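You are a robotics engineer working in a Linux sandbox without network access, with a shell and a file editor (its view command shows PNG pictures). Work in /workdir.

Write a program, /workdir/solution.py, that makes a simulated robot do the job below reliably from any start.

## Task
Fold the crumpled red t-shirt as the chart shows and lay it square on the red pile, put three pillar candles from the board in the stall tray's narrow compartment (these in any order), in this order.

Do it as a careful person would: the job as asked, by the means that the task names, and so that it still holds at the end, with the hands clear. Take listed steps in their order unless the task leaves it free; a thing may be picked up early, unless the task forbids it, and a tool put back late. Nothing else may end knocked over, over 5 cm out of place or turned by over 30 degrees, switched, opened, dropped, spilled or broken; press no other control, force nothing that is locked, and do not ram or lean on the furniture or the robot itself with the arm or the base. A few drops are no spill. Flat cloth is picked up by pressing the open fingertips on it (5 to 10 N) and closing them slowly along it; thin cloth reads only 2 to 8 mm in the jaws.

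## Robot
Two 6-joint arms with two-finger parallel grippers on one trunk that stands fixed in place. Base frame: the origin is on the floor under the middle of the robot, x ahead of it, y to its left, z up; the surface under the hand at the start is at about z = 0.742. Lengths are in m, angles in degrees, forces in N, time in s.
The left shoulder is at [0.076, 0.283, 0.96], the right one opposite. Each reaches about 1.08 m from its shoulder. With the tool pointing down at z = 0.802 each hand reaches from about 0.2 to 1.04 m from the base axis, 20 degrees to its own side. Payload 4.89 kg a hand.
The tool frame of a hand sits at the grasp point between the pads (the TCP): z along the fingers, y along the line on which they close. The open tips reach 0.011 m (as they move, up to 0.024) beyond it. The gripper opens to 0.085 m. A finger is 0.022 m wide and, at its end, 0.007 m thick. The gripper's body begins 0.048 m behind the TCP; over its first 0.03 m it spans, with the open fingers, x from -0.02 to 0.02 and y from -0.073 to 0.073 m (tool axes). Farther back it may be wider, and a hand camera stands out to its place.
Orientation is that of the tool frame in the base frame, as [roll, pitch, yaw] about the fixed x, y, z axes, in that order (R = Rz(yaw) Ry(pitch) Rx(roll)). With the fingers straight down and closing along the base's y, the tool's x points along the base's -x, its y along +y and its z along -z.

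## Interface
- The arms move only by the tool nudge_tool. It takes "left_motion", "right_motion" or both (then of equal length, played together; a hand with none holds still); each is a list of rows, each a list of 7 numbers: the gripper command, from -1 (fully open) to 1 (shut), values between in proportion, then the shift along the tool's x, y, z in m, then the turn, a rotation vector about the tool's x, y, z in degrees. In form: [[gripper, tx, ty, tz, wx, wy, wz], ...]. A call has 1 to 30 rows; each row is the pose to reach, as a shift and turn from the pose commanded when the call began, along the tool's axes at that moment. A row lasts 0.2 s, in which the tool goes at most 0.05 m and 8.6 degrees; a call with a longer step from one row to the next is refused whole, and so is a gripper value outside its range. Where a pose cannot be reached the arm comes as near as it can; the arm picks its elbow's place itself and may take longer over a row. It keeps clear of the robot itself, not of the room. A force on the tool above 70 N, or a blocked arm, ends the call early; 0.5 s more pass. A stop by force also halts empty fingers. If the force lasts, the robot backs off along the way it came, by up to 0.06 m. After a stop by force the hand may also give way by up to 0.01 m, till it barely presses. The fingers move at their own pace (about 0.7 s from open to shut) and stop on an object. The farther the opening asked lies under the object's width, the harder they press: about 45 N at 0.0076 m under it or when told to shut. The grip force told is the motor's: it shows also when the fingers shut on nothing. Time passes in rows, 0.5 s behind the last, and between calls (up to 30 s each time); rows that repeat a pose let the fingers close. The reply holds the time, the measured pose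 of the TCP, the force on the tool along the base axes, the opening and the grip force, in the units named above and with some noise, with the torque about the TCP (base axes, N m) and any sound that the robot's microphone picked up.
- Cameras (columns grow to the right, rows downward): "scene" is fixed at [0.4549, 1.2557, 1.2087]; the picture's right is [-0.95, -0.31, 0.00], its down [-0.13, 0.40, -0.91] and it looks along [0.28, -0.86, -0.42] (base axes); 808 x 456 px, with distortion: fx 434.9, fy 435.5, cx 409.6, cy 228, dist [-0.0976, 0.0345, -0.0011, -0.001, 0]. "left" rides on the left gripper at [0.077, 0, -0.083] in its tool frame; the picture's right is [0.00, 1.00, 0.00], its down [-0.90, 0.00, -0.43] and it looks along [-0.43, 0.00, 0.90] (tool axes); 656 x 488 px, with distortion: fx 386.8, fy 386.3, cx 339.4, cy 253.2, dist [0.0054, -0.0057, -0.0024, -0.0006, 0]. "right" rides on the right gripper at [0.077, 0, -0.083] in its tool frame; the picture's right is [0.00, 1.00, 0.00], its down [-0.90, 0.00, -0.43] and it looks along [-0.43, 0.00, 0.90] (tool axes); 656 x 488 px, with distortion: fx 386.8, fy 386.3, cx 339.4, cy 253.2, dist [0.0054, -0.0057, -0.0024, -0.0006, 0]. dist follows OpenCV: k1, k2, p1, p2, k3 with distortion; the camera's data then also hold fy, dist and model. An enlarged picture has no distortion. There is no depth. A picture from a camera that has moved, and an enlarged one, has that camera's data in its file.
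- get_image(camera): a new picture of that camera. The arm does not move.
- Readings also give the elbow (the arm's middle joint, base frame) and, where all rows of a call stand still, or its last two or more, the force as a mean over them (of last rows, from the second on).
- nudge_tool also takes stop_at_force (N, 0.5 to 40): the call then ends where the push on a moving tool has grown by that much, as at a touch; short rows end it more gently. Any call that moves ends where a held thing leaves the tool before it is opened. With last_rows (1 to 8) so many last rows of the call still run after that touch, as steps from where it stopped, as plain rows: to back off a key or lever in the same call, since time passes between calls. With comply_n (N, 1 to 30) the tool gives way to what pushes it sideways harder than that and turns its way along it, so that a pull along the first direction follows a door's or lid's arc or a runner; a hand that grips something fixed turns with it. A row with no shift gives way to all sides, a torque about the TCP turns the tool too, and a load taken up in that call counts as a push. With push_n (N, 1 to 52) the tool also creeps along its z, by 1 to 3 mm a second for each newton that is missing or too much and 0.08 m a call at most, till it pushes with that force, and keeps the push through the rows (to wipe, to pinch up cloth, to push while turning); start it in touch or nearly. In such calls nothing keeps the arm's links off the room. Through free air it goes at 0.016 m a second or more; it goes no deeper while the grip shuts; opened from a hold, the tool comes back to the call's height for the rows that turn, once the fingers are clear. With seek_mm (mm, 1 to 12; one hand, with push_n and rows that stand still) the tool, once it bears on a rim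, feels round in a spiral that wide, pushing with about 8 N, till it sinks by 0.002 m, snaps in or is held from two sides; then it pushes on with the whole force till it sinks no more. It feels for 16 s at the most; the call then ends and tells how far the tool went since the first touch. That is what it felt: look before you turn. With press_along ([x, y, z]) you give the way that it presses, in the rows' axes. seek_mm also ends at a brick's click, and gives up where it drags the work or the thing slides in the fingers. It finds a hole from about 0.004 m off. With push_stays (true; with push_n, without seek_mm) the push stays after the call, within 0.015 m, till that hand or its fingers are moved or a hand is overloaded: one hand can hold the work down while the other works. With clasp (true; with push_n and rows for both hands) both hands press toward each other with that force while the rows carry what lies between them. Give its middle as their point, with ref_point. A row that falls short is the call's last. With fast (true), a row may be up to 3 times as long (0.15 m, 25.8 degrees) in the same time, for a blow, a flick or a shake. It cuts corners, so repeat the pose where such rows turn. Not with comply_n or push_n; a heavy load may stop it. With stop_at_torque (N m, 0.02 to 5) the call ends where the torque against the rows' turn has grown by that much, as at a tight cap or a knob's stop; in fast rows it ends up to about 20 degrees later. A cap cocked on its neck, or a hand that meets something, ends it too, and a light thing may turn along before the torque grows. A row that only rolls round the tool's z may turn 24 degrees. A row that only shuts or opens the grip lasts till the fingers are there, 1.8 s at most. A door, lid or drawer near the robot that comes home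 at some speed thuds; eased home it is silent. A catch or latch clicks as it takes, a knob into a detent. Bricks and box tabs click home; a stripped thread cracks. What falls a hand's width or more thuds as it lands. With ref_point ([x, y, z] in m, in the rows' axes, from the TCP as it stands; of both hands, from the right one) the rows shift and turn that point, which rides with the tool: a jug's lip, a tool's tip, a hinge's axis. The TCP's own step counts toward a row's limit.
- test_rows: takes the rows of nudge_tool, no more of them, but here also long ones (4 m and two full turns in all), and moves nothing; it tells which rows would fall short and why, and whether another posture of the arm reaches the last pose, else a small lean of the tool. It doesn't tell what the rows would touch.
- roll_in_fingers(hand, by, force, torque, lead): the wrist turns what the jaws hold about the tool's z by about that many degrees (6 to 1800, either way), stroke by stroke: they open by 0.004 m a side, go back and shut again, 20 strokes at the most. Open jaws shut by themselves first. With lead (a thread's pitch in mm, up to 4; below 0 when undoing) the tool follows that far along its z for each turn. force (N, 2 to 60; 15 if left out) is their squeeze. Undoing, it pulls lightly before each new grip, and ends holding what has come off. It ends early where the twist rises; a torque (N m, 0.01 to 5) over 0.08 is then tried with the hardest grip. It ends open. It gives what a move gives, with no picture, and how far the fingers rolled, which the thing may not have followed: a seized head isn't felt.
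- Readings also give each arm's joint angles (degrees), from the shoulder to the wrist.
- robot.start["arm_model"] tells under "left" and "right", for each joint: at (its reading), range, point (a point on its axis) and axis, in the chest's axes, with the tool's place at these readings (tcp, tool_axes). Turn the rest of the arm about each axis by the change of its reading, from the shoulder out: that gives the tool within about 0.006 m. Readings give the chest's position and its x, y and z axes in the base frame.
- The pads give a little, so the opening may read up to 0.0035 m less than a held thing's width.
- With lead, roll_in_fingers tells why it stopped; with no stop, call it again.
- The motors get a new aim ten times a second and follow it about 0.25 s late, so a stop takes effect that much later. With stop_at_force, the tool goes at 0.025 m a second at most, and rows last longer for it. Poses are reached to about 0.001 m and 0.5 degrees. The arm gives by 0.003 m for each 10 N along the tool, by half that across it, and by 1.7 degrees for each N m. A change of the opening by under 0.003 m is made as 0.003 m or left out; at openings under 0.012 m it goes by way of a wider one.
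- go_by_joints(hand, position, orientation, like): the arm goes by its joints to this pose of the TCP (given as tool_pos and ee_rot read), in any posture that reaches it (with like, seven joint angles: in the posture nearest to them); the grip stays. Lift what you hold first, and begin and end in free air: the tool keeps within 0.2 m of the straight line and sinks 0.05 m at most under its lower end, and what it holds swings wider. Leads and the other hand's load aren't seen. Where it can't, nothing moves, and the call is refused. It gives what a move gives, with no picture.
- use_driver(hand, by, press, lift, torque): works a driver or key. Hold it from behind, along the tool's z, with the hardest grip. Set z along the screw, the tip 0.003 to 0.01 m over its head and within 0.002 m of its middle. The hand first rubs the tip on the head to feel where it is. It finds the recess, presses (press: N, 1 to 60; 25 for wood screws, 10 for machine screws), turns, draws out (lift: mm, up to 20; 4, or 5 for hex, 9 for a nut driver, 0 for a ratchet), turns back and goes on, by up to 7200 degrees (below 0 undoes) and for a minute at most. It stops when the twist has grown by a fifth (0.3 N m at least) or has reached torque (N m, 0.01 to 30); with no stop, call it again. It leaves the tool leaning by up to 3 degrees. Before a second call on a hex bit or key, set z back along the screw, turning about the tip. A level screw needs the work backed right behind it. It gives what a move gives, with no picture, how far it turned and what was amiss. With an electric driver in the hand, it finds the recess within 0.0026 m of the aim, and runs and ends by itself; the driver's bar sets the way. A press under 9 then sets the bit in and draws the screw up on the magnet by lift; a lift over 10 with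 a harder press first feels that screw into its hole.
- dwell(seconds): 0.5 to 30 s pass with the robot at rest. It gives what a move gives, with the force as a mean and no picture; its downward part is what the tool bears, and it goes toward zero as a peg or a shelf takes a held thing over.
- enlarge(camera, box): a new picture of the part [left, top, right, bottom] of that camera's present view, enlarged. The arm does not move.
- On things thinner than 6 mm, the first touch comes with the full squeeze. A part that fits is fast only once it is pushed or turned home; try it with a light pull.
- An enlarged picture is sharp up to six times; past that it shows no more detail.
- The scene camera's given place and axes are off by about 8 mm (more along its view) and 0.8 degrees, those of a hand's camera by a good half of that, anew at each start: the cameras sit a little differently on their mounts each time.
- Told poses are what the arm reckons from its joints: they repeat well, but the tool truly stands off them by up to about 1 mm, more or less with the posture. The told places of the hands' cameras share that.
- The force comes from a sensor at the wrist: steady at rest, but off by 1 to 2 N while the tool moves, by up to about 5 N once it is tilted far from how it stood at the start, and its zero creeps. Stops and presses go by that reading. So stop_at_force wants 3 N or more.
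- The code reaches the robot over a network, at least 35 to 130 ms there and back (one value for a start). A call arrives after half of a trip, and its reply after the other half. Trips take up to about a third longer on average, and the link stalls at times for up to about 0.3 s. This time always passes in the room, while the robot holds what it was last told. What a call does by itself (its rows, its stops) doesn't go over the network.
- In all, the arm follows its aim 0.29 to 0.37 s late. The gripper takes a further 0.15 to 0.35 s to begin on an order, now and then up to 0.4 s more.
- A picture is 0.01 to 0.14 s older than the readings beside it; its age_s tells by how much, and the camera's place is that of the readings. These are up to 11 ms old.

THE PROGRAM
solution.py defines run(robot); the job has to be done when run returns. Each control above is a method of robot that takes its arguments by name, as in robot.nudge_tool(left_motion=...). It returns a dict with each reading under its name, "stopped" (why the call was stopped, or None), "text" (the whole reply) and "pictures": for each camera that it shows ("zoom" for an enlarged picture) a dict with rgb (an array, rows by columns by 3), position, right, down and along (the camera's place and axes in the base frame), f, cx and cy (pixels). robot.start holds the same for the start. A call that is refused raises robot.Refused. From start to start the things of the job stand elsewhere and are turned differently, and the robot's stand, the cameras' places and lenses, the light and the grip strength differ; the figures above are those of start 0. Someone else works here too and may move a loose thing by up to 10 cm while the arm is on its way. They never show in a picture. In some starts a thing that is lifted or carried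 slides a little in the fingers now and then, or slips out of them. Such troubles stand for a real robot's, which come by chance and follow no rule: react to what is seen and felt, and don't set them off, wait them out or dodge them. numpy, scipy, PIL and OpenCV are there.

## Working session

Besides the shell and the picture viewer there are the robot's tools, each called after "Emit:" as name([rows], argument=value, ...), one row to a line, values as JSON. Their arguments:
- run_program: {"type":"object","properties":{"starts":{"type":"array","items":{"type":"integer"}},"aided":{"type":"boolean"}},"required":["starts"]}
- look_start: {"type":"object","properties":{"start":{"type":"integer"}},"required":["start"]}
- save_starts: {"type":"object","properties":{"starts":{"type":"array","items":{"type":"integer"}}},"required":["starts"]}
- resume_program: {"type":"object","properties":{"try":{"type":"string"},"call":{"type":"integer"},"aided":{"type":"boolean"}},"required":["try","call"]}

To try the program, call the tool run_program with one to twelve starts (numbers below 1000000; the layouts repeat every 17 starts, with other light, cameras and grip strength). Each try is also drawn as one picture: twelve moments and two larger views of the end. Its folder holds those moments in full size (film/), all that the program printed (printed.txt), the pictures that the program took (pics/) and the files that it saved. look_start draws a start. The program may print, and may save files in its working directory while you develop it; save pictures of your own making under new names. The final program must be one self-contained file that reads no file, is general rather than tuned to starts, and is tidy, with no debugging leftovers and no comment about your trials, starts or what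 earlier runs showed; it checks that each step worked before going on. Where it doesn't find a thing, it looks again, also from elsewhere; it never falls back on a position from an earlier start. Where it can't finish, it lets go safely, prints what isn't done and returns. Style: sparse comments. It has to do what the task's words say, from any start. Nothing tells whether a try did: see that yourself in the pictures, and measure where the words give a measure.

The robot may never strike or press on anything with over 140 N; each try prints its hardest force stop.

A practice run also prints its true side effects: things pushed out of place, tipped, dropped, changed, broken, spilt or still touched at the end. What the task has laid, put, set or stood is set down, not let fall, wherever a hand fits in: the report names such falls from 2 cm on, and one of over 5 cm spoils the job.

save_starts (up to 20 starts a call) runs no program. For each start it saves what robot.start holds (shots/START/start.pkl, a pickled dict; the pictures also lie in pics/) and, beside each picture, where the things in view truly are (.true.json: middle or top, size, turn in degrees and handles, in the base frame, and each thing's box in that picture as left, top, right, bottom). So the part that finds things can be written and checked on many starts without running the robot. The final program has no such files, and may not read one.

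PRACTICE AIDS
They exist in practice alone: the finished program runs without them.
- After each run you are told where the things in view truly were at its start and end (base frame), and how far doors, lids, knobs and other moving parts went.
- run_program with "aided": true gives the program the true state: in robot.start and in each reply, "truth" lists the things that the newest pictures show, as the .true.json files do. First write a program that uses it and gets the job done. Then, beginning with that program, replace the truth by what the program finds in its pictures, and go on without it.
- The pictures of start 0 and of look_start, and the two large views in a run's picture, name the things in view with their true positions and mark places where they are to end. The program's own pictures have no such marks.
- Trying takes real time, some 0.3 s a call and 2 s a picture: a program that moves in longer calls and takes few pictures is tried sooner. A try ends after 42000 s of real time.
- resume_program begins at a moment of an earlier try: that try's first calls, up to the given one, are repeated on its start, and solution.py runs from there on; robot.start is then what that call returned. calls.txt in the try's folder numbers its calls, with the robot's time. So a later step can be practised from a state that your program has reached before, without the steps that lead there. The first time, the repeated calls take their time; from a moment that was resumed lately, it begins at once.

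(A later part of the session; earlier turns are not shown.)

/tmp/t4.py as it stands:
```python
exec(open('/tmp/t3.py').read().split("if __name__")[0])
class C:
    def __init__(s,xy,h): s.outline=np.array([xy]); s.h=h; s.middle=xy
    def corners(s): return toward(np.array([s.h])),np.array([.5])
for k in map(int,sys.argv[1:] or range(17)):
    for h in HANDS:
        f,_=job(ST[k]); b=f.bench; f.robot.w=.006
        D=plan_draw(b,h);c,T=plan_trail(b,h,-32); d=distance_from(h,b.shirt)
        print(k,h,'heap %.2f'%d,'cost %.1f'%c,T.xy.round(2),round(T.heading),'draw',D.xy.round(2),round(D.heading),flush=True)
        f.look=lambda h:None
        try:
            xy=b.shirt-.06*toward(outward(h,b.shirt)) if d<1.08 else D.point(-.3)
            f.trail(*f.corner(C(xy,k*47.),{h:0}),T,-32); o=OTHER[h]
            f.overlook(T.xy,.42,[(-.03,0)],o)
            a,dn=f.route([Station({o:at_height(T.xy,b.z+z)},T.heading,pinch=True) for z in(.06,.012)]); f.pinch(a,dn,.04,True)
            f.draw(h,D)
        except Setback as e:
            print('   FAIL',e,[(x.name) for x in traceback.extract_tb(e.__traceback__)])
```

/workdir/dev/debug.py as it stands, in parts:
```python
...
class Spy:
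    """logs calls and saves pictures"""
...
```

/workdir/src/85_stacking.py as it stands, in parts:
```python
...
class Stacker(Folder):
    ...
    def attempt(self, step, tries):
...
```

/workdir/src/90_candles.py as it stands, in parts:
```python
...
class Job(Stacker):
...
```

```bash
cd /workdir && cat src/50_layout.py src/60_routes.py
```

```text
# ---------------------------------------------------------------- where to work

Layout = namedtuple('Layout', 'cost flat side drags')
Handover = namedtuple('Handover', 'cost tray rest')
TABLE_BOUNDS = [(0.3, 1.1), (-0.7, 0.7), (-60, 60)]
SLIDE_BOUNDS = [(-0.4, 0.4), (-0.5, 0.5), (-50, 50)]
DRAG_BOUNDS = [(0, 0.16), (0, 0.16)]
# The pile stays, is slid nearer, or is slid nearer once the packet has been made aside.
HANDOVERS = [(0, []), (3, SLIDE_BOUNDS), (14, SLIDE_BOUNDS + TABLE_BOUNDS)]


def cheapest(cost, bounds, count=200):
    """Differential evolution; the cost function rates a whole population at once."""
    rng = np.random.default_rng(0)
    low, high = np.reshape(bounds, (-1, 2)).T
    x = rng.uniform(low, high, (count, len(low)))
    costs = cost(x.T[..., None]) + np.zeros(count)
    for _ in range(20 * len(low)):
        leaders = x[rng.choice(np.argsort(costs)[:count // 4], count)]
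        step = leaders - x + rng.permutation(x) - rng.permutation(x)
        trial = np.clip(x + rng.uniform(0.4, 0.9, (count, 1)) * step, (x + low) / 2, (x + high) / 2)
        trial_costs = cost(trial.T[..., None])
        better = trial_costs < costs
        x[better], costs[better] = trial[better], trial_costs[better]
    return costs.min(), x[costs.argmin()]


def place_from(x):
    return Place(np.stack(x[:2], -1), x[2])


def excess(amount, scale):
    return (np.maximum(amount, 0).max(-1) / scale) ** 2


def reach_cost(hand, xy, lean_line=None):
    """Leaning adds reach; a pinching hand can lean along one line only."""
    offset = xy - ARM_BASE[hand][:2]
    gain = 1.25 if lean_line is None else abs(dot(unit(offset), toward(lean_line)))
    distance = length(offset)
    return (excess(distance - 0.915 - 0.095 * gain, 0.007) + excess(distance - 0.88, 0.13)
            + excess(0.39 - distance, 0.01) + excess(0.29 - xy[..., 0], 0.01))


def pair_cost(place, ahead, half_span, lean_line=None):
    return sum(reach_cost(h, place.point(ahead, SIDE[h] * half_span), lean_line) for h in HANDS)


def crowding(gaps, least=0.008):
    return excess(least - gaps, 0.007) + excess(least + 0.03 - gaps, 0.05)


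def knocking(bench, xy, least=0.02):
    gaps = bench.off_tall(xy)
    return crowding(gaps, least) + excess(least - 0.012 - gaps, 0.001)


def after_tuck(shirt, side, drags):
    """Where the shirt lies once its two grips have been drawn outward by so much more."""
    turn = side * (drags[0] - drags[1]) / np.subtract(*TUCK_GRIPS)
    middle = np.mean(TUCK_GRIPS)
    return shirt.shifted(middle, side * (TUCK_DRAG + sum(drags) / 2), np.degrees(turn)).shifted(-middle)


def strip_box(shirt):
    return Box(shirt.shifted(HEM / 2), -HEM / 2, FOLDED)


def flat_cost(bench, shirt):
    body, sleeves = shirt.point(*patch(HEM, -0.02, BODY)), shirt.point(*mirrored(SLEEVE).T)
    return (crowding(bench.clear(body), 0.0) + knocking(bench, body)
            + crowding(bench.off_tall(sleeves)) + excess(-bench.clear(sleeves), 0.05)
            + excess(-bench.inside(body), 0.07) + pair_cost(shirt, [-0.51, SHOULDER[0]], SHOULDER[1]))


def drop_cost(bench, shirt, side):
    """A side that drops open swings wide."""
    swept = shirt.shifted(0, side * BODY).point(*patch(HEM, -0.04, 0.07))
    return crowding(bench.off_tall(swept)) + excess(-bench.clear(swept), 0.05)


def tuck_cost(bench, shirt, side, drags):
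    after = after_tuck(shirt, side, drags)
    line = side * FOLD_LINE
    reach = [sum(reach_cost(hand, shirt.point([ahead], line), shirt.heading)
                 + 0.5 * reach_cost(hand, shirt.point([ahead], line - 0.17 * side))
                 + 0.5 * reach_cost(hand, after.point([ahead], line))
                 for hand, ahead in zip(hands, TUCK_GRIPS)) for hands in (HANDS, HANDS[::-1])]
    return (np.minimum(*reach) + crowding(bench.clear(after.point(*patch(HEM, 0, FOLDED + 0.02))))
            + excess(0.02 - bench.inside(shirt.point(TUCK_GRIPS, line)), 0.018)
            + excess(-bench.inside(after.point([HEM], line)), 0.05)
            + excess(sum(drags), 0.2) + excess(abs(drags[0] - drags[1]), 0.07))


def handover_places(bench, x):
    return (bench.stall.tray.shifted(*x[:3]) if len(x) else None), (place_from(x[3:]) if len(x) > 3 else None)


def carried_along(place, before, after):
    return after.shifted(*before.local(place.xy), place.heading - before.heading)


def handover_cost(bench, cloth, grip, x):
    """Of taking the cloth in this box, so far ahead of its middle, to the pile."""
    def carry(box, ahead, goal):
        return (pair_cost(box.place, [ahead], WAIST_GRIP, box.place.heading + 90)
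                + pair_cost(goal, [-PACKET, PACKET], WAIST_GRIP))

    tray, rest = handover_places(bench, x)
    home, pile = bench.stall.tray, bench.stall.pile.place
    if tray is None:
        return carry(cloth, grip, pile)
    cost = excess(np.hypot(*x[:2]), 0.3) + excess(abs(x[2]), 30)
    if rest is not None:
        packet = rest.point(*patch(-PACKET - 0.02, PACKET + 0.01, FOLDED + 0.005))
        cost = cost + carry(cloth, grip, rest) + crowding(np.minimum(bench.clear(packet), bench.inside(packet)))
        cloth, grip = Box(rest, PACKET + 0.005, FOLDED + 0.005), 0.02 - PACKET
    for share in (0.6, 1):
        place = home.shifted(*share * x[:3])
        border = place.point(*patch(-TRAY_HALF[0], *TRAY_HALF))
        cost = (cost + crowding(np.minimum(bench.off_things(border), outside(cloth, border)), 0.015)
                + excess(0.11 - bench.inside(place.point([0])), 0.01) + excess(-bench.inside(border), 0.07))
    return cost + carry(cloth, grip, carried_along(pile, home, tray))


def plan_handover(bench, cloth, grip, ways=HANDOVERS):
    plans = []
    for bother, bounds in ways:
        if all(plan.cost > bother for plan in plans):
            cost, x = cheapest(lambda x: handover_cost(bench, cloth, grip, x), bounds)
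            plans.append(Handover(cost + bother, *handover_places(bench, x)))
    return min(plans, key=lambda plan: plan.cost)


def plan_layout(bench, shirt=None, orders=((1, -1), (-1, 1)), lifted=False):
    """Where to spread the shirt, unless it lies already, and how to tuck it so that all grips are in reach."""
    def cost(x, order):
        place = place_from(x)
        total = drop_cost(bench, place, -order[0]) if lifted else 0 if shirt else flat_cost(bench, place)
        for side, drags in zip(order, (x[3:5], x[5:7])):
            total = total + tuck_cost(bench, place, side, drags)
            place = after_tuck(place, side, drags)
        return total + handover_cost(bench, strip_box(place), 0, x[7:])

    plans = []
    play = lifted * np.outer((0.12, 0.12, 15), (-1, 1))
    spots = list(np.array([*shirt.xy, shirt.heading])[:, None] + play) if shirt else TABLE_BOUNDS
    for (bother, bounds), order in itertools.product(HANDOVERS, orders):
        if all(plan.cost > bother for plan in plans):
            total, x = cheapest(lambda x: cost(x, order), spots + 2 * DRAG_BOUNDS + bounds)
            plans.append(Layout(total + bother, place_from(x), order[0], x[3:5]))
    return min(plans, key=lambda plan: plan.cost)


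# The way of the hand that trails the shirt: ahead of where its far end comes to lie, and height.
TRAIL = [(-0.18, 0.68), (-0.18, 0.59), (0.28, 0.35)]
LOW_TRAIL = [(-0.18, 0.48), (0.28, 0.26)]
LAY_ASIDE = [(-0.18, 0.33), (0.15, 0.04)]
# To draw the hanging shirt onto the table, collar first: the cloth's slack, ahead and height of the hand
# at the sleeve, and of the hand at the hem from there.
DRAW = [(0.016, 0.06, 0.24, 0, 0.36), (0.016, 0.05, 0.14, 0, 0.36), (0.018, -0.11, 0.025, 0, 0.36),
        (0.04, -0.11, 0.02, -0.33, 0.02), (0.04, -0.11, 0.16, -0.33, 0.02)]
SLEEVE_GRIP = 0.22
OVERHANG = 0.06  # the most that a corner may hang over the table's edge
DRAWN = np.concatenate([polyline((0.04, left), (-0.29 + 0.83 * left, left)) for left in np.linspace(-0.15, 0.15, 7)]
                       + [polyline((-0.04, 0.16), (-0.08, 0.23)), polyline((-0.02, -0.2), (-0.45, -0.2)),
                          polyline((-0.08, -0.22), (-0.36, -0.22))])
HIGH_REACH = 0.92


def height_cost(bench, hand, xy):
    return excess(distance_from(hand, xy) - HIGH_REACH, 0.01) + excess(0.05 - bench.off_shelves(xy), 0.01)


def plan_lift(bench, hand, start):
    def cost(x):
        xy = np.stack(x, -1)
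        return height_cost(bench, hand, xy) + excess(length(xy - start), 0.05)

    return cheapest(cost, TABLE_BOUNDS[:2])[1]


def plan_trail(bench, holder, slant=0):
    """The far end falls to the side to which the held corner is slanted."""
    def cost(x):
        place = place_from(x)
        end = place.shifted(0, 0.4 * aside).point(*patch(-0.06, 0.1, 0.1))
        lane = place.shifted(0, 0.2 * aside).point(*patch(-0.19, 0.2, 0.07))
        first, last = place.point([TRAIL[0][0]]), place.point([TRAIL[-1][0]])
        return (0.3 * crowding(np.minimum(bench.clear(end), bench.inside(end) - 0.03))
                + knocking(bench, lane, 0.05) + excess(0.03 - bench.clear(lane), 0.04)
                + excess(0.05 - bench.inside(lane), 0.1) + excess(abs(place.heading - sideways), 50)
                + reach_cost(OTHER[holder], place.point([-0.05, 0.03], [0, aside])) + reach_cost(holder, last)
                + height_cost(bench, holder, first)
                + excess(0.3 - length(first - PARK[OTHER[holder]].tip[:2]), 0.02))

    sideways, aside = 90 * SIDE[holder], 0.12 * np.sign(slant)
    total, x = cheapest(cost, TABLE_BOUNDS[:2] + [(sideways - 80, sideways + 80)])
    return total, place_from(x)


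def plan_draw(bench, holder):
    def cost(x):
        place = place_from(x)
        area, collar = place.point(*(DRAWN * (1, -side)).T), place.point(*patch(-0.12, 0.03, 0.17))
        return (pair_cost(place, [SHOULDER[0] + 0.03], SHOULDER[1]) + excess(abs(place.heading), 40)
                + reach_cost(OTHER[holder], place.point([DRAW[0][1]], -side * SLEEVE_GRIP))
                + reach_cost(holder, place.point([HEM + 0.02], side * BODY))
                + height_cost(bench, holder, place.point([DRAW[0][1]], side * SLEEVE_GRIP))
                + knocking(bench, area) + excess(-bench.clear(area), 0.04) + excess(0.01 - bench.clear(collar), 0.015)
                + excess(0.05 - bench.clear(place.point([-0.11, -0.05], -side * SLEEVE_GRIP)), 0.015)
                + excess(0.04 - bench.inside(place.point(-0.25, [-0.2, 0.2])), 0.02)
                + excess(-0.03 - bench.inside(place.point([-0.435], side * 0.2)), 0.03))

    side = SIDE[holder]
    return place_from(cheapest(cost, TABLE_BOUNDS)[1])


def plan_relay(bench, near):
    """A free spot that both hands reach."""
    def cost(x):
        xy = np.stack(x, -1)
        return (sum(reach_cost(h, xy) for h in HANDS) + excess(length(xy - near), 0.3)
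                + crowding(np.minimum(bench.clear(xy), bench.inside(xy)), 0.08))

    return cheapest(cost, TABLE_BOUNDS[:2])[1]


# ---------------------------------------------------------------- how to get there

# Fingertips by hand, the yaw across which they close, and the lean wished for: of both, and toward each other.
Station = namedtuple('Station', 'tips yaw lean pinch toe_in', defaults=((0, 0), False, 0))
LEANS = np.array([lean for lean in itertools.product(range(-70, 71, 10), repeat=2) if np.hypot(*lean) < 73])
IMPOSSIBLE = 1e4
RIGID = (IMPOSSIBLE, IMPOSSIBLE)
PINCH_COSTS = (LEANS[:, 0] / 15) ** 2 + excess(abs(LEANS[:, :1]) - 30, 2) + IMPOSSIBLE * (LEANS[:, 1] != 0)


def smoothest(leans, rolls, costs, stiffness):
    """The cheapest chain of leans, one for each point of a way; a stiff load resists their change."""
    total, origins, weights = costs[0], [], np.array([0.0025, 0.0025, *stiffness])
    for i in range(1, len(costs)):
        change = (leans[i - 1][:, None] - leans[i]) ** 2
        jumps = (abs(rolls[i - 1][:, None] - rolls[i]) > 90) | (change[..., 0] + change[..., 1] > 37 ** 2)
        steps = total[:, None] + change @ weights + IMPOSSIBLE * jumps
        origins.append(steps.argmin(0))
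        total = steps.min(0) + costs[i]
    picks = [total.argmin()]
    for origin in reversed(origins):
        picks.insert(0, origin[picks[0]])
    return total.min(), (np.arange(len(picks)), np.array(picks))


def best_route(bench, choices, twists, held, stiffness):
    """Legs of poses, one leg a station, for the best of these (penalty, stations)."""
    least, legs = 200, None
    for penalty, stations in sorted(choices, key=lambda choice: choice[0]):
        if penalty >= least:
            break
        hands = list(stations[0].tips)
        idle = [arm_shape(hand, held.get(hand, PARK[hand]))[0] for hand in HANDS if hand not in hands]
        ends = np.cumsum([0] + [1 + int(max(abs(b.yaw - a.yaw) / 30,
                                            *(length(b.tips[h] - a.tips[h]) / 0.15 for h in hands)))
                                for a, b in zip(stations, stations[1:])])
        shares = np.stack([np.interp(range(ends[-1] + 1), ends, row) for row in np.eye(len(ends))], 1)
        options = {hand: [] for hand in hands}
        for hand, flip, twist in itertools.product(hands, (0, 180), twists):
            yaws = shares @ [[s.yaw + flip + twist] for s in stations]
            poses = Pose((shares @ [s.tips[hand] for s in stations])[:, None], tool(yaws, *LEANS.T))
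            balls, margin = arm_shape(hand, poses)
            if margin.max(1).min() < 0:
                continue
            rolls = posture(hand, poses)[..., 5]
            own = LEANS * toward(flip)[0] + (shares @ [(SIDE[hand] * s.toe_in, 0) for s in stations])[:, None]
            leans = Place(0, yaws).point(*LEANS.T) - (shares @ [s.lean for s in stations])[:, None]
            costs = ((length(leans) / 50) ** 2 + excess(0.002 - bench.headroom(balls)[..., 1:], 0.002)
                     + IMPOSSIBLE * (margin < 0) + (twist / 12) ** 2 / len(yaws))
            costs[ends[[s.pinch for s in stations]]] += PINCH_COSTS
            if hand in held:
                costs[0] += (6 * (3 - (poses.R[0] * held[hand].R).sum((1, 2)))
                             + excess(abs(rolls[0, :, None] - posture(hand, held[hand])[5]) - 150, 20))
            options[hand].append((costs.min(1).sum(), poses, balls, np.dstack([leans, own]), rolls, costs))
        for choice in sorted(itertools.product(*options.values()), key=lambda c: sum(o[0] for o in c)):
            if penalty + sum(option[0] for option in choice) >= least:
                break
            for order in itertools.permutations(zip(hands, choice)):
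                total, way, others = penalty, {}, idle
                for hand, (_, poses, balls, leans, rolls, costs) in order:
                    for gap in (arms_gap(balls, other) for other in others):
                        costs = costs + IMPOSSIBLE * (gap < 0.012) + excess(0.05 - gap[..., None], 0.012)
                    cost, picks = smoothest(leans, rolls, costs, stiffness)
                    total, others = total + cost, [balls[picks][:, None]]
                    way[hand] = list(map(Pose, poses.tip[:, 0], poses.R[picks]))
                if total < least:
                    least, legs = total, [[{h: way[h][i + 1] for h in hands} for i in range(a, b)]
                                          for a, b in zip([-1, *ends], ends)]
    if legs is None:
        raise Setback('the arms found no way')
    return legs


def swing(start, goal, straight):
    """Poses between two, by the joints; the fingertips may keep to straight lines."""
    path = [dict(start) for _ in range(16)]
    for hand in goal:
        postures = np.linspace(posture(hand, start[hand]), posture(hand, goal[hand]), len(path))
        for poses, q, tip in zip(path, postures, np.linspace(start[hand].tip, goal[hand].tip, len(path))):
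            poses[hand] = Pose(tip, pose_of(hand, q).R) if straight else pose_of(hand, q)
    return path[1:]


def slack(bench, path):
    """For each pose, how far the arms are from their limits, each other and all else."""
    poses = {hand: Pose(*map(np.array, zip(*(stop[hand] for stop in path)))) for hand in HANDS}
    balls, gaps = map(list, zip(*(arm_shape(hand, poses[hand]) for hand in HANDS)))
    gaps.append(arms_gap(*balls) - 0.025)
    if bench:
        gaps += [bench.headroom(arm).min(-1) - 0.012 for arm in balls]
    return np.min(gaps, 0)


def free_way(bench, start, goal, tether=np.inf):
    def raised(poses, z):
        return {h: Pose(at_height(poses[h].tip, max(poses[h].tip[2], z)), poses[h].R) for h in goal}

    ends = slack(bench, [start, {**start, **goal}]).min()
    detours = [[]] + [[raised(start, z), raised(goal, z)] for z in (0.92, 1.1)]
    detours += [[moved(poses, -0.12 * UP)] for poses in (start, goal)]
    detours += [[raised(start, 0.92), {h: PARK[h] for h in goal}, raised(goal, 0.92)]]
    detours += [[{h: Pose(PARK[h].tip, poses[h].R) for h in goal}] for poses in (start, goal)]
    orders = [[goal]] + [[[hand], [OTHER[hand]]] for hand in HANDS if len(goal) == 2]
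    ways = []
    for order, detour, straight in itertools.product(orders, detours, (True, False)):
        path = [start]
        for stop, hands in itertools.product(detour + [goal], order):
            path += swing(path[-1], {hand: stop[hand] for hand in hands}, straight)
        span = max(length(poses[LEFT].tip - poses[RIGHT].tip) for poses in path)
        least = min(slack(bench, path).min() - min(ends, 0), tether - span)
        if least > -0.001:
            return path
        ways.append((least, path))
    least, path = max(ways, key=lambda way: way[0])
    if least < -0.012:
        raise Setback('the arms found no free way')
    return path
```

```bash
cd /workdir && cat dev/build.sh && (time timeout 560 python3 /tmp/t4.py) 2>&1 | tail -50
```

```text
#!/bin/sh
cd /workdir; cat src/*.py dev/debug.py /tmp/exp.py > solution.py; python3 -m py_compile solution.py
0 left heap 0.89 cost 2.8 [0.64 0.39] 44 draw [0.87 0.32] -12
0 right heap 0.88 cost 21.9 [ 0.66 -0.07] -151 draw [0.92 0.28] -37
1 left heap 1.10 cost 0.0 [0.68 0.02] 90 draw [0.83 0.07] 8
1 right heap 0.85 cost 0.0 [0.72 0.02] -90 draw [0.84 0.01] -10
2 left heap 1.36 cost 0.1 [ 0.69 -0.11] 78 draw [ 0.94 -0.18] 26
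2 right heap 0.95 cost 0.1 [ 0.79 -0.12] -101 draw [ 0.93 -0.18] -7
3 left heap 1.00 cost 0.0 [0.56 0.1 ] 90 draw [0.79 0.12] 21
3 right heap 0.76 cost 0.0 [0.61 0.11] -90 draw [0.78 0.05] -12
4 left heap 0.99 cost 0.0 [0.67 0.04] 90 draw [0.84 0.1 ] 12
4 right heap 0.72 cost 0.0 [0.72 0.04] -90 draw [ 0.85 -0.  ] -28
5 left heap 1.04 cost 0.0 [ 0.68 -0.06] 90 draw [ 0.84 -0.1 ] 2
5 right heap 0.59 cost 0.0 [ 0.75 -0.06] -90 draw [0.83 0.  ] -28
6 left heap 0.95 cost 0.0 [0.63 0.09] 90 draw [0.89 0.05] -4
6 right heap 0.66 cost 0.0 [0.67 0.09] -87 draw [0.78 0.08] -17
7 left heap 1.10 cost 0.0 [ 0.69 -0.01] 90 draw [0.77 0.05] 23
7 right heap 0.82 cost 0.0 [ 0.72 -0.01] -90 draw [0.78 0.01] -23
8 left heap 0.83 cost 1.2 [0.52 0.39] 59 draw [0.73 0.4 ] -17
8 right heap 0.90 cost 36.1 [0.71 0.23] -47 draw [0.82 0.34] -19
9 left heap 1.38 cost 0.8 [ 0.72 -0.17] 54 draw [ 0.93 -0.24] 31
9 right heap 0.89 cost 0.0 [ 0.76 -0.19] -89 draw [ 0.9  -0.22] -13
10 left heap 1.08 cost 0.0 [0.69 0.01] 90 draw [ 0.9  -0.08] 6
10 right heap 0.68 cost 0.0 [ 0.77 -0.03] -90 draw [0.81 0.01] -18
11 left heap 1.08 cost 0.0 [0.68 0.02] 90 draw [0.92 0.01] 4
11 right heap 0.75 cost 0.0 [0.73 0.01] -90 draw [ 0.9  -0.05] -26
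12 left heap 1.02 cost 0.0 [0.54 0.05] 90 draw [0.77 0.03] 12
12 right heap 0.67 cost 0.0 [0.64 0.05] -90 draw [0.75 0.05] -39
13 left heap 1.04 cost 0.0 [0.67 0.02] 90 draw [0.77 0.05] 17
13 right heap 0.74 cost 0.0 [0.72 0.02] -90 draw [0.77 0.05] -14
14 left heap 1.24 cost 0.0 [0.65 0.05] 90 draw [ 0.93 -0.01] 8
14 right heap 0.91 cost 0.1 [ 0.82 -0.02] -76 draw [ 0.92 -0.04] -15
15 left heap 1.38 cost 0.9 [ 0.66 -0.11] 79 draw [ 0.94 -0.19] 26
15 right heap 0.96 cost 0.2 [ 0.81 -0.15] -74 draw [ 0.91 -0.18] -13
16 left heap 1.13 cost 0.0 [0.54 0.01] 90 draw [0.77 0.03] 24
16 right heap 0.84 cost 0.0 [0.64 0.06] -90 draw [0.78 0.06] 0

real	2m12.702s
user	2m10.216s
sys	0m2.646s
```

```bash
cd /workdir && cat > /tmp/loop.py <<'E'
_where=Spy.where
def _w(s):
    if time.time()-s.t0>REAL: raise RuntimeError('time is up')
    f = sys._getframe(2); out = []
    while f and f.f_code.co_name != 'run':
        if f.f_code.co_name[0] != '<': out.append(f.f_code.co_name)
        f = f.f_back
    return [o for o in out[::-1] if o not in ('move', 'picture', 'look', 'attempt', 'traced','main')]
Spy.where=_w
REAL=6600
def main(robot):
    job=Job(robot); job.attempt(job.survey,2)
    while True:
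        job.attempt(job.place_shirt,12); print('NOTE SUCCESS t=%s'%SPY.last['time'])
        job.leeway=0; job.crease_limit=.05; job.lays=0
E
cp /tmp/loop.py /tmp/exp.py; dev/build.sh; cp -r src src_bak_075
```

```text
(no output)
```

Emit:
run_program(starts=[255,263,260,269,270,271,256,268,257,259,264,266], aided=true)

```text
start 255: the program ran to its end; ended at 741 s after 225 calls; force stops 0; side effects: shop tee is still touched; picture: runs/075_start255/film.png
truly, at the start (base frame, m): red t-shirt middle [0.846, -0.015, 0.767], its own corners (two of the hem, then the upper outer ends) [[0.81, -0.088, 0.746], [0.754, 0.076, 0.746], [0.88, 0.046, 0.745], [0.856, -0.037, 0.745]], the middle of its top edge [0.882, 0.048, 0.746], 19% lying open; pillar candle middle [0.541, 0.056, 0.787], turned -43.0 degrees; stall tray's narrow compartment top [0.689, 0.737, 0.746], turned -102.0 degrees; pillar candle middle [0.59, 0.109, 0.787], turned -43.0 degrees; pillar candle middle [0.639, 0.161, 0.787], turned -43.0 degrees; board middle [0.583, 0.101, 0.745], turned -43.0 degrees; folded red t-shirt middle [0.861, 0.702, 0.777], turned -101.0 degrees; stall tray middle [0.83, 0.708, 0.751], turned -102.0 degrees
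truly, at the end (base frame, m): red t-shirt middle [0.933, 0.353, 1.11], its own corners (two of the hem, then the upper outer ends) [[0.987, 0.397, 1.223], [0.945, 0.449, 0.941], [0.885, 0.094, 0.985], [0.965, 0.405, 1.115]], the middle of its top edge [0.928, 0.33, 0.994], 12% lying open; pillar candle middle [0.541, 0.056, 0.787], turned -43.0 degrees; stall tray's narrow compartment top [0.689, 0.737, 0.746], turned -102.0 degrees; pillar candle middle [0.59, 0.109, 0.787], turned -43.0 degrees; pillar candle middle [0.616, 0.236, 0.768], turned 29.0 degrees; plastic tray middle [0.826, -0.031, 0.758], turned -96.0 degrees; board middle [0.583, 0.101, 0.745], turned -43.0 degrees

start 263: the program ran to its end; ended at 738 s after 233 calls; force stops 0; side effects: shop tee is still touched; picture: runs/075_start263/film.png
truly, at the start (base frame, m): red t-shirt middle [0.823, 0.08, 0.763], its own corners (two of the hem, then the upper outer ends) [[0.794, 0.004, 0.741], [0.724, 0.162, 0.741], [0.852, 0.143, 0.741], [0.835, 0.058, 0.741]], the middle of its top edge [0.854, 0.145, 0.742], 19% lying open; pillar candle middle [0.576, 0.126, 0.782], turned -56.0 degrees; stall tray's narrow compartment top [0.473, 0.814, 0.742], turned -98.0 degrees; pillar candle middle [0.456, 0.046, 0.782], turned -56.0 degrees; pillar candle middle [0.516, 0.086, 0.782], turned -56.0 degrees; board middle [0.508, 0.08, 0.74], turned -56.0 degrees; plastic tray middle [0.803, 0.068, 0.754], turned -93.0 degrees
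truly, at the end (base frame, m): red t-shirt middle [0.647, 0.569, 0.84], its own corners (two of the hem, then the upper outer ends) [[0.559, 0.364, 0.738], [0.585, 0.598, 0.759], [0.658, 0.629, 1.099], [0.592, 0.473, 0.737]], the middle of its top edge [0.748, 0.565, 0.858], 21% lying open; pillar candle middle [0.576, 0.126, 0.782], turned -56.0 degrees; stall tray's narrow compartment top [0.473, 0.815, 0.742], turned -99.0 degrees; pillar candle middle [0.456, 0.046, 0.782], turned -56.0 degrees; pillar candle middle [0.516, 0.086, 0.782], turned -56.0 degrees; folded red t-shirt middle [0.646, 0.788, 0.773], turned -98.0 degrees; folded red t-shirt middle [0.652, 0.783, 0.752], turned -99.0 degrees; stall tray middle [0.615, 0.793, 0.747], turned -99.0 degrees

start 260: the program ran to its end; ended at 816 s after 269 calls; force stops 0; side effects: shop tee is still touched; picture: runs/075_start260/film.png
truly, at the start (base frame, m): red t-shirt middle [0.721, -0.372, 0.773], its own corners (two of the hem, then the upper outer ends) [[0.654, -0.418, 0.751], [0.685, -0.248, 0.752], [0.78, -0.336, 0.751], [0.719, -0.396, 0.751]], the middle of its top edge [0.783, -0.335, 0.752], 19% lying open; pillar candle middle [0.501, -0.076, 0.793], turned 95.0 degrees; stall tray's narrow compartment top [0.993, 0.524, 0.752], turned -141.0 degrees; pillar candle middle [0.573, -0.07, 0.793], turned 95.0 degrees; pillar candle middle [0.429, -0.083, 0.793], turned 95.0 degrees; plastic tray middle [0.697, -0.37, 0.764], turned -127.0 degrees; board middle [0.511, -0.075, 0.751], turned 95.0 degrees
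truly, at the end (base frame, m): red t-shirt middle [0.744, -0.213, 0.885], its own corners (two of the hem, then the upper outer ends) [[0.816, -0.14, 0.748], [0.839, -0.015, 0.752], [0.719, -0.264, 0.786], [0.676, -0.252, 0.932]], the middle of its top edge [0.738, -0.264, 1.061], 19% lying open; pillar candle middle [0.501, -0.076, 0.793], turned 95.0 degrees; stall tray's narrow compartment top [0.987, 0.528, 0.752], turned -142.0 degrees; pillar candle middle [0.573, -0.07, 0.793], turned 95.0 degrees; pillar candle middle [0.429, -0.083, 0.793], turned 95.0 degrees; folding chart middle [1.105, -0.131, 0.879], turned -121.0 degrees; board middle [0.511, -0.075, 0.751], turned 95.0 degrees; plastic tray middle [0.697, -0.37, 0.764], turned -127.0 degrees

start 269: the program ran to its end; ended at 791 s after 268 calls; force stops 0; side effects: shop tee is still touched; picture: runs/075_start269/film.png
truly, at the start (base frame, m): red t-shirt middle [0.975, -0.415, 0.775], its own corners (two of the hem, then the upper outer ends) [[0.953, -0.493, 0.753], [0.868, -0.343, 0.753], [0.997, -0.349, 0.753], [0.989, -0.435, 0.753]], the middle of its top edge [0.999, -0.346, 0.754], 19% lying open; pillar candle middle [0.671, -0.314, 0.794], turned 173.0 degrees; stall tray's narrow compartment top [0.644, 0.449, 0.754], turned -110.0 degrees; pillar candle middle [0.663, -0.385, 0.794], turned 173.0 degrees; pillar candle middle [0.679, -0.242, 0.794], turned 173.0 degrees; board middle [0.672, -0.304, 0.752], turned 173.0 degrees; plastic tray middle [0.956, -0.429, 0.766], turned -87.0 degrees
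truly, at the end (base frame, m): red t-shirt middle [0.724, -0.042, 0.755], its own corners (two of the hem, then the upper outer ends) [[0.481, 0.093, 0.707], [0.747, 0.056, 0.756], [0.852, -0.302, 0.751], [0.773, 0.157, 0.749]], the middle of its top edge [0.893, -0.069, 0.75], 55% lying open; pillar candle middle [0.671, -0.314, 0.794], turned 173.0 degrees; stall tray's narrow compartment top [0.645, 0.447, 0.754], turned -112.0 degrees; pillar candle middle [0.663, -0.385, 0.794], turned 173.0 degrees; pillar candle middle [0.679, -0.242, 0.794], turned 173.0 degrees; board middle [0.672, -0.304, 0.752], turned 173.0 degrees; plastic tray middle [0.956, -0.429, 0.766], turned -87.0 degrees; folded red t-shirt middle [0.807, 0.381, 0.785], turned -111.0 degrees; folded red t-shirt middle [0.813, 0.377, 0.764], turned -113.0 degrees; folding chart middle [1.15, -0.072, 0.881], turned -107.0 degrees; stall tray middle [0.778, 0.393, 0.759], turned -112.0 degrees

start 270: the program ran to its end; ended at 734 s after 233 calls; force stops 0; side effects: shop tee is still touched; picture: runs/075_start270/film.png
truly, at the start (base frame, m): red t-shirt middle [1.001, -0.58, 0.769], its own corners (two of the hem, then the upper outer ends) [[0.966, -0.653, 0.748], [0.908, -0.491, 0.748], [1.034, -0.519, 0.748], [1.011, -0.602, 0.748]], the middle of its top edge [1.036, -0.517, 0.748], 19% lying open; pillar candle middle [0.705, -0.519, 0.789], turned -168.0 degrees; stall tray's narrow compartment top [0.712, 0.231, 0.749], turned -110.0 degrees; pillar candle middle [0.691, -0.448, 0.789], turned -168.0 degrees; pillar candle middle [0.676, -0.378, 0.789], turned -168.0 degrees
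truly, at the end (base frame, m): red t-shirt middle [0.686, -0.168, 0.753], its own corners (two of the hem, then the upper outer ends) [[0.849, 0.061, 0.767], [0.834, -0.211, 0.76], [0.571, -0.193, 0.744], [0.754, -0.269, 0.749]], the middle of its top edge [0.538, -0.267, 0.737], 36% lying open; pillar candle middle [0.705, -0.519, 0.789], turned -168.0 degrees; stall tray's narrow compartment top [0.712, 0.231, 0.749], turned -110.0 degrees; pillar candle middle [0.691, -0.448, 0.789], turned -168.0 degrees; pillar candle middle [0.676, -0.378, 0.789], turned -168.0 degrees; folded red t-shirt middle [0.877, 0.171, 0.78], turned -109.0 degrees; folded red t-shirt middle [0.882, 0.163, 0.759], turned -111.0 degrees; stall tray middle [0.847, 0.182, 0.754], turned -110.0 degrees; folding chart middle [1.187, -0.236, 0.875], turned -91.0 degrees

start 271: the program ran to its end; ended at 803 s after 279 calls; force stops 0; side effects: shop tee is still touched; picture: runs/075_start271/film.png
truly, at the start (base frame, m): red t-shirt middle [0.899, -0.335, 0.76], its own corners (two of the hem, then the upper outer ends) [[0.882, -0.414, 0.739], [0.788, -0.269, 0.739], [0.918, -0.268, 0.738], [0.915, -0.354, 0.738]], the middle of its top edge [0.919, -0.265, 0.739], 19% lying open; pillar candle middle [0.599, -0.455, 0.78], turned 7.0 degrees; stall tray's narrow compartment top [0.336, 0.35, 0.739], turned -70.0 degrees; pillar candle middle [0.59, -0.384, 0.78], turned 7.0 degrees; pillar candle middle [0.581, -0.312, 0.78], turned 7.0 degrees; board middle [0.592, -0.394, 0.738], turned 7.0 degrees
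truly, at the end (base frame, m): red t-shirt middle [0.643, 0.238, 0.878], its own corners (two of the hem, then the upper outer ends) [[0.712, 0.225, 0.768], [0.655, 0.276, 1.063], [0.661, 0.262, 1.091], [0.661, 0.081, 0.738]], the middle of its top edge [0.723, 0.265, 0.864], 16% lying open; pillar candle middle [0.599, -0.455, 0.78], turned 7.0 degrees; stall tray's narrow compartment top [0.334, 0.347, 0.739], turned -72.0 degrees; pillar candle middle [0.59, -0.384, 0.78], turned 7.0 degrees; pillar candle middle [0.581, -0.312, 0.78], turned 7.0 degrees; folding chart middle [0.954, 0.121, 0.866], turned -90.0 degrees; folded red t-shirt middle [0.5, 0.402, 0.77], turned -71.0 degrees; folded red t-shirt middle [0.508, 0.41, 0.749], turned -72.0 degrees; stall tray middle [0.47, 0.393, 0.744], turned -72.0 degrees; clamp board middle [0.792, -0.161, 0.467], turned -76.0 degrees; seal board middle [0.659, 0.372, 0.474], turned -76.0 degrees

start 256: the program ran to its end; ended at 759 s after 255 calls; force stops 0; side effects: shop tee is still touched; picture: runs/075_start256/film.png
truly, at the start (base frame, m): red t-shirt middle [0.905, -0.288, 0.776], its own corners (two of the hem, then the upper outer ends) [[0.886, -0.367, 0.755], [0.795, -0.22, 0.755], [0.925, -0.222, 0.755], [0.92, -0.308, 0.755]], the middle of its top edge [0.926, -0.219, 0.755], 19% lying open; pillar candle middle [0.529, -0.227, 0.796], turned 27.0 degrees; stall tray's narrow compartment top [0.476, 0.395, 0.756], turned -85.0 degrees; pillar candle middle [0.562, -0.291, 0.796], turned 27.0 degrees; pillar candle middle [0.595, -0.355, 0.796], turned 27.0 degrees; board middle [0.566, -0.3, 0.754], turned 27.0 degrees
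truly, at the end (base frame, m): red t-shirt middle [0.677, -0.006, 0.772], its own corners (two of the hem, then the upper outer ends) [[0.515, 0.113, 0.751], [0.546, 0.121, 0.751], [0.758, -0.106, 0.751], [0.845, -0.019, 0.766]], the middle of its top edge [0.778, -0.099, 0.751], 30% lying open; pillar candle middle [0.529, -0.227, 0.796], turned 27.0 degrees; stall tray's narrow compartment top [0.474, 0.392, 0.756], turned -87.0 degrees; pillar candle middle [0.562, -0.291, 0.796], turned 27.0 degrees; pillar candle middle [0.595, -0.355, 0.796], turned 27.0 degrees; plastic tray middle [0.887, -0.303, 0.768], turned -85.0 degrees; board middle [0.566, -0.3, 0.754], turned 27.0 degrees; stall tray middle [0.618, 0.4, 0.761], turned -87.0 degrees; folded red t-shirt middle [0.649, 0.401, 0.787], turned -86.0 degrees; folded red t-shirt middle [0.658, 0.405, 0.766], turned -88.0 degrees; folding chart middle [1.059, 0.063, 0.882], turned -105.0 degrees

start 268: the program ran to its end; ended at 743 s after 248 calls; force stops 0; side effects: shop tee is still touched; picture: runs/075_start268/film.png
truly, at the start (base frame, m): red t-shirt middle [0.799, -0.321, 0.759], its own corners (two of the hem, then the upper outer ends) [[0.776, -0.399, 0.738], [0.693, -0.248, 0.738], [0.822, -0.256, 0.737], [0.813, -0.341, 0.737]], the middle of its top edge [0.823, -0.253, 0.738], 19% lying open; pillar candle middle [0.506, -0.338, 0.779], turned 178.0 degrees; stall tray's narrow compartment top [0.41, 0.364, 0.738], turned -70.0 degrees; pillar candle middle [0.509, -0.266, 0.779], turned 178.0 degrees; pillar candle middle [0.512, -0.194, 0.779], turned 178.0 degrees; board middle [0.51, -0.256, 0.737], turned 178.0 degrees; plastic tray middle [0.78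, -0.335, 0.75], turned -88.0 degrees
truly, at the end (base frame, m): red t-shirt middle [0.662, 0.05, 0.738], its own corners (two of the hem, then the upper outer ends) [[0.418, 0.201, 0.74], [0.407, -0.03, 0.734], [0.778, 0.081, 0.733], [0.792, 0.22, 0.733]], the middle of its top edge [0.871, -0.005, 0.735], 69% lying open; pillar candle middle [0.506, -0.338, 0.779], turned 178.0 degrees; stall tray's narrow compartment top [0.409, 0.362, 0.738], turned -71.0 degrees; pillar candle middle [0.509, -0.266, 0.779], turned 178.0 degrees; pillar candle middle [0.512, -0.194, 0.779], turned 178.0 degrees; folding chart middle [1.011, 0.086, 0.865], turned -89.0 degrees; stall tray middle [0.545, 0.41, 0.743], turned -71.0 degrees; folded red t-shirt middle [0.574, 0.42, 0.769], turned -70.0 degrees; folded red t-shirt middle [0.581, 0.428, 0.749], turned -71.0 degrees; board middle [0.51, -0.256, 0.737], turned 178.0 degrees; plastic tray middle [0.781, -0.341, 0.75], turned -87.0 degrees

start 257: the program ran to its end; ended at 823 s after 288 calls; force stops 0; side effects: shop tee is still touched; picture: runs/075_start257/film.png
truly, at the start (base frame, m): red t-shirt middle [1.002, -0.556, 0.758], its own corners (two of the hem, then the upper outer ends) [[0.974, -0.632, 0.737], [0.901, -0.475, 0.737], [1.03, -0.492, 0.736], [1.014, -0.577, 0.736]], the middle of its top edge [1.031, -0.49, 0.737], 19% lying open; pillar candle middle [0.642, -0.544, 0.778], turned 157.0 degrees; stall tray's narrow compartment top [0.738, 0.235, 0.737], turned -102.0 degrees; pillar candle middle [0.699, -0.412, 0.778], turned 157.0 degrees; pillar candle middle [0.67, -0.478, 0.778], turned 157.0 degrees
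truly, at the end (base frame, m): red t-shirt middle [0.894, 0.201, 0.79], its own corners (two of the hem, then the upper outer ends) [[1.029, 0.208, 0.796], [1.014, 0.124, 0.791], [0.94, 0.224, 0.791], [0.982, 0.196, 0.789]], the middle of its top edge [0.987, 0.163, 0.785], 27% lying open; pillar candle middle [0.642, -0.544, 0.778], turned 157.0 degrees; stall tray's narrow compartment top [0.732, 0.234, 0.737], turned -103.0 degrees; pillar candle middle [0.699, -0.412, 0.778], turned 157.0 degrees; pillar candle middle [0.67, -0.478, 0.778], turned 157.0 degrees; stall tray middle [0.873, 0.201, 0.742], turned -103.0 degrees; folded red t-shirt middle [0.903, 0.194, 0.768], turned -103.0 degrees; folded red t-shirt middle [0.909, 0.194, 0.748], turned -104.0 degrees

start 259: the program ran to its end; ended at 779 s after 253 calls; force stops 0; side effects: stall tray was pushed out of place; picture: runs/075_start259/film.png
truly, at the start (base frame, m): red t-shirt middle [0.774, -0.27, 0.759], its own corners (two of the hem, then the upper outer ends) [[0.757, -0.349, 0.737], [0.664, -0.204, 0.737], [0.793, -0.203, 0.737], [0.789, -0.289, 0.737]], the middle of its top edge [0.794, -0.201, 0.738], 19% lying open; pillar candle middle [0.454, -0.189, 0.778], turned 118.0 degrees; stall tray's narrow compartment top [0.548, 0.491, 0.738], turned -109.0 degrees; pillar candle middle [0.518, -0.155, 0.778], turned 118.0 degrees; pillar candle middle [0.391, -0.223, 0.778], turned 118.0 degrees; plastic tray middle [0.756, -0.285, 0.75], turned -84.0 degrees; board middle [0.463, -0.184, 0.736], turned 118.0 degrees
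truly, at the end (base frame, m): red t-shirt middle [0.671, 0.35, 0.789], its own corners (two of the hem, then the upper outer ends) [[0.795, 0.405, 0.777], [0.762, 0.241, 0.79], [0.718, 0.3, 0.787], [0.767, 0.359, 0.788]], the middle of its top edge [0.762, 0.297, 0.794], 31% lying open; pillar candle middle [0.454, -0.189, 0.778], turned 118.0 degrees; stall tray's narrow compartment top [0.507, 0.404, 0.738], turned -111.0 degrees; pillar candle middle [0.518, -0.155, 0.778], turned 118.0 degrees; pillar candle middle [0.391, -0.223, 0.778], turned 118.0 degrees; folded red t-shirt middle [0.67, 0.342, 0.769], turned -110.0 degrees; stall tray middle [0.641, 0.353, 0.743], turned -111.0 degrees; folded red t-shirt middle [0.675, 0.334, 0.748], turned -111.0 degrees

start 264: the program ran to its end; ended at 758 s after 235 calls; force stops 0; side effects: none; picture: runs/075_start264/film.png
truly, at the start (base frame, m): red t-shirt middle [0.926, -0.652, 0.767], its own corners (two of the hem, then the upper outer ends) [[0.885, -0.722, 0.746], [0.841, -0.555, 0.746], [0.965, -0.594, 0.745], [0.935, -0.675, 0.745]], the middle of its top edge [0.967, -0.592, 0.746], 19% lying open; pillar candle middle [0.564, -0.476, 0.787], turned -170.0 degrees; stall tray's narrow compartment top [0.705, 0.175, 0.746], turned -100.0 degrees; pillar candle middle [0.552, -0.405, 0.787], turned -170.0 degrees; pillar candle middle [0.576, -0.547, 0.787], turned -170.0 degrees; board middle [0.562, -0.466, 0.745], turned -170.0 degrees
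truly, at the end (base frame, m): red t-shirt middle [0.762, -0.208, 0.744], its own corners (two of the hem, then the upper outer ends) [[0.491, -0.348, 0.742], [0.551, -0.026, 0.727], [0.891, 0.016, 0.754], [0.801, -0.449, 0.741]], the middle of its top edge [0.972, -0.241, 0.742], 89% lying open; pillar candle middle [0.564, -0.476, 0.787], turned -170.0 degrees; stall tray's narrow compartment top [0.705, 0.175, 0.746], turned -100.0 degrees; pillar candle middle [0.552, -0.405, 0.787], turned -170.0 degrees; pillar candle middle [0.576, -0.547, 0.787], turned -170.0 degrees; folded red t-shirt middle [0.877, 0.143, 0.777], turned -100.0 degrees; folded red t-shirt middle [0.888, 0.146, 0.757], turned -101.0 degrees; stall tray middle [0.846, 0.149, 0.751], turned -100.0 degrees; folding chart middle [1.158, -0.277, 0.873], turned -94.0 degrees; plastic tray middle [0.905, -0.661, 0.758], turned -102.0 degrees; board middle [0.562, -0.466, 0.745], turned -170.0 degrees

start 266: the program ran to its end; ended at 841 s after 291 calls; force stops 0; side effects: shop tee is still touched; picture: runs/075_start266/film.png
truly, at the start (base frame, m): red t-shirt middle [0.82, -0.363, 0.76], its own corners (two of the hem, then the upper outer ends) [[0.768, -0.425, 0.738], [0.753, -0.252, 0.738], [0.868, -0.312, 0.738], [0.825, -0.387, 0.738]], the middle of its top edge [0.87, -0.31, 0.739], 19% lying open; pillar candle middle [0.521, -0.157, 0.779], turned 6.0 degrees; stall tray's narrow compartment top [0.656, 0.408, 0.739], turned -99.0 degrees; pillar candle middle [0.529, -0.228, 0.779], turned 6.0 degrees; pillar candle middle [0.536, -0.3, 0.779], turned 6.0 degrees; board middle [0.53, -0.238, 0.737], turned 6.0 degrees; plastic tray middle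 [0.797, -0.367, 0.751], turned -111.0 degrees
truly, at the end (base frame, m): red t-shirt middle [0.719, -0.145, 0.821], its own corners (two of the hem, then the upper outer ends) [[0.681, -0.206, 0.883], [0.714, -0.263, 1.029], [0.701, -0.061, 0.75], [0.748, -0.075, 0.734]], the middle of its top edge [0.714, 0.018, 0.748], 23% lying open; pillar candle middle [0.521, -0.157, 0.779], turned 6.0 degrees; stall tray's narrow compartment top [0.654, 0.407, 0.739], turned -101.0 degrees; pillar candle middle [0.529, -0.228, 0.779], turned 6.0 degrees; pillar candle middle [0.536, -0.3, 0.779], turned 6.0 degrees; board middle [0.53, -0.238, 0.737], turned 6.0 degrees; stall tray middle [0.795, 0.379, 0.744], turned -101.0 degrees; folded red t-shirt middle [0.825, 0.373, 0.77], turned -100.0 degrees; folded red t-shirt middle [0.835, 0.375, 0.749], turned -102.0 degrees; plastic tray middle [0.797, -0.367, 0.751], turned -111.0 degrees; clamp board middle [0.835, -0.198, 0.467], turned -103.0 degrees; folding chart middle [1.122, -0.052, 0.866], turned -86.0 degrees; centring bar middle [0.812, -0.293, 0.482], turned -14.0 degrees
```

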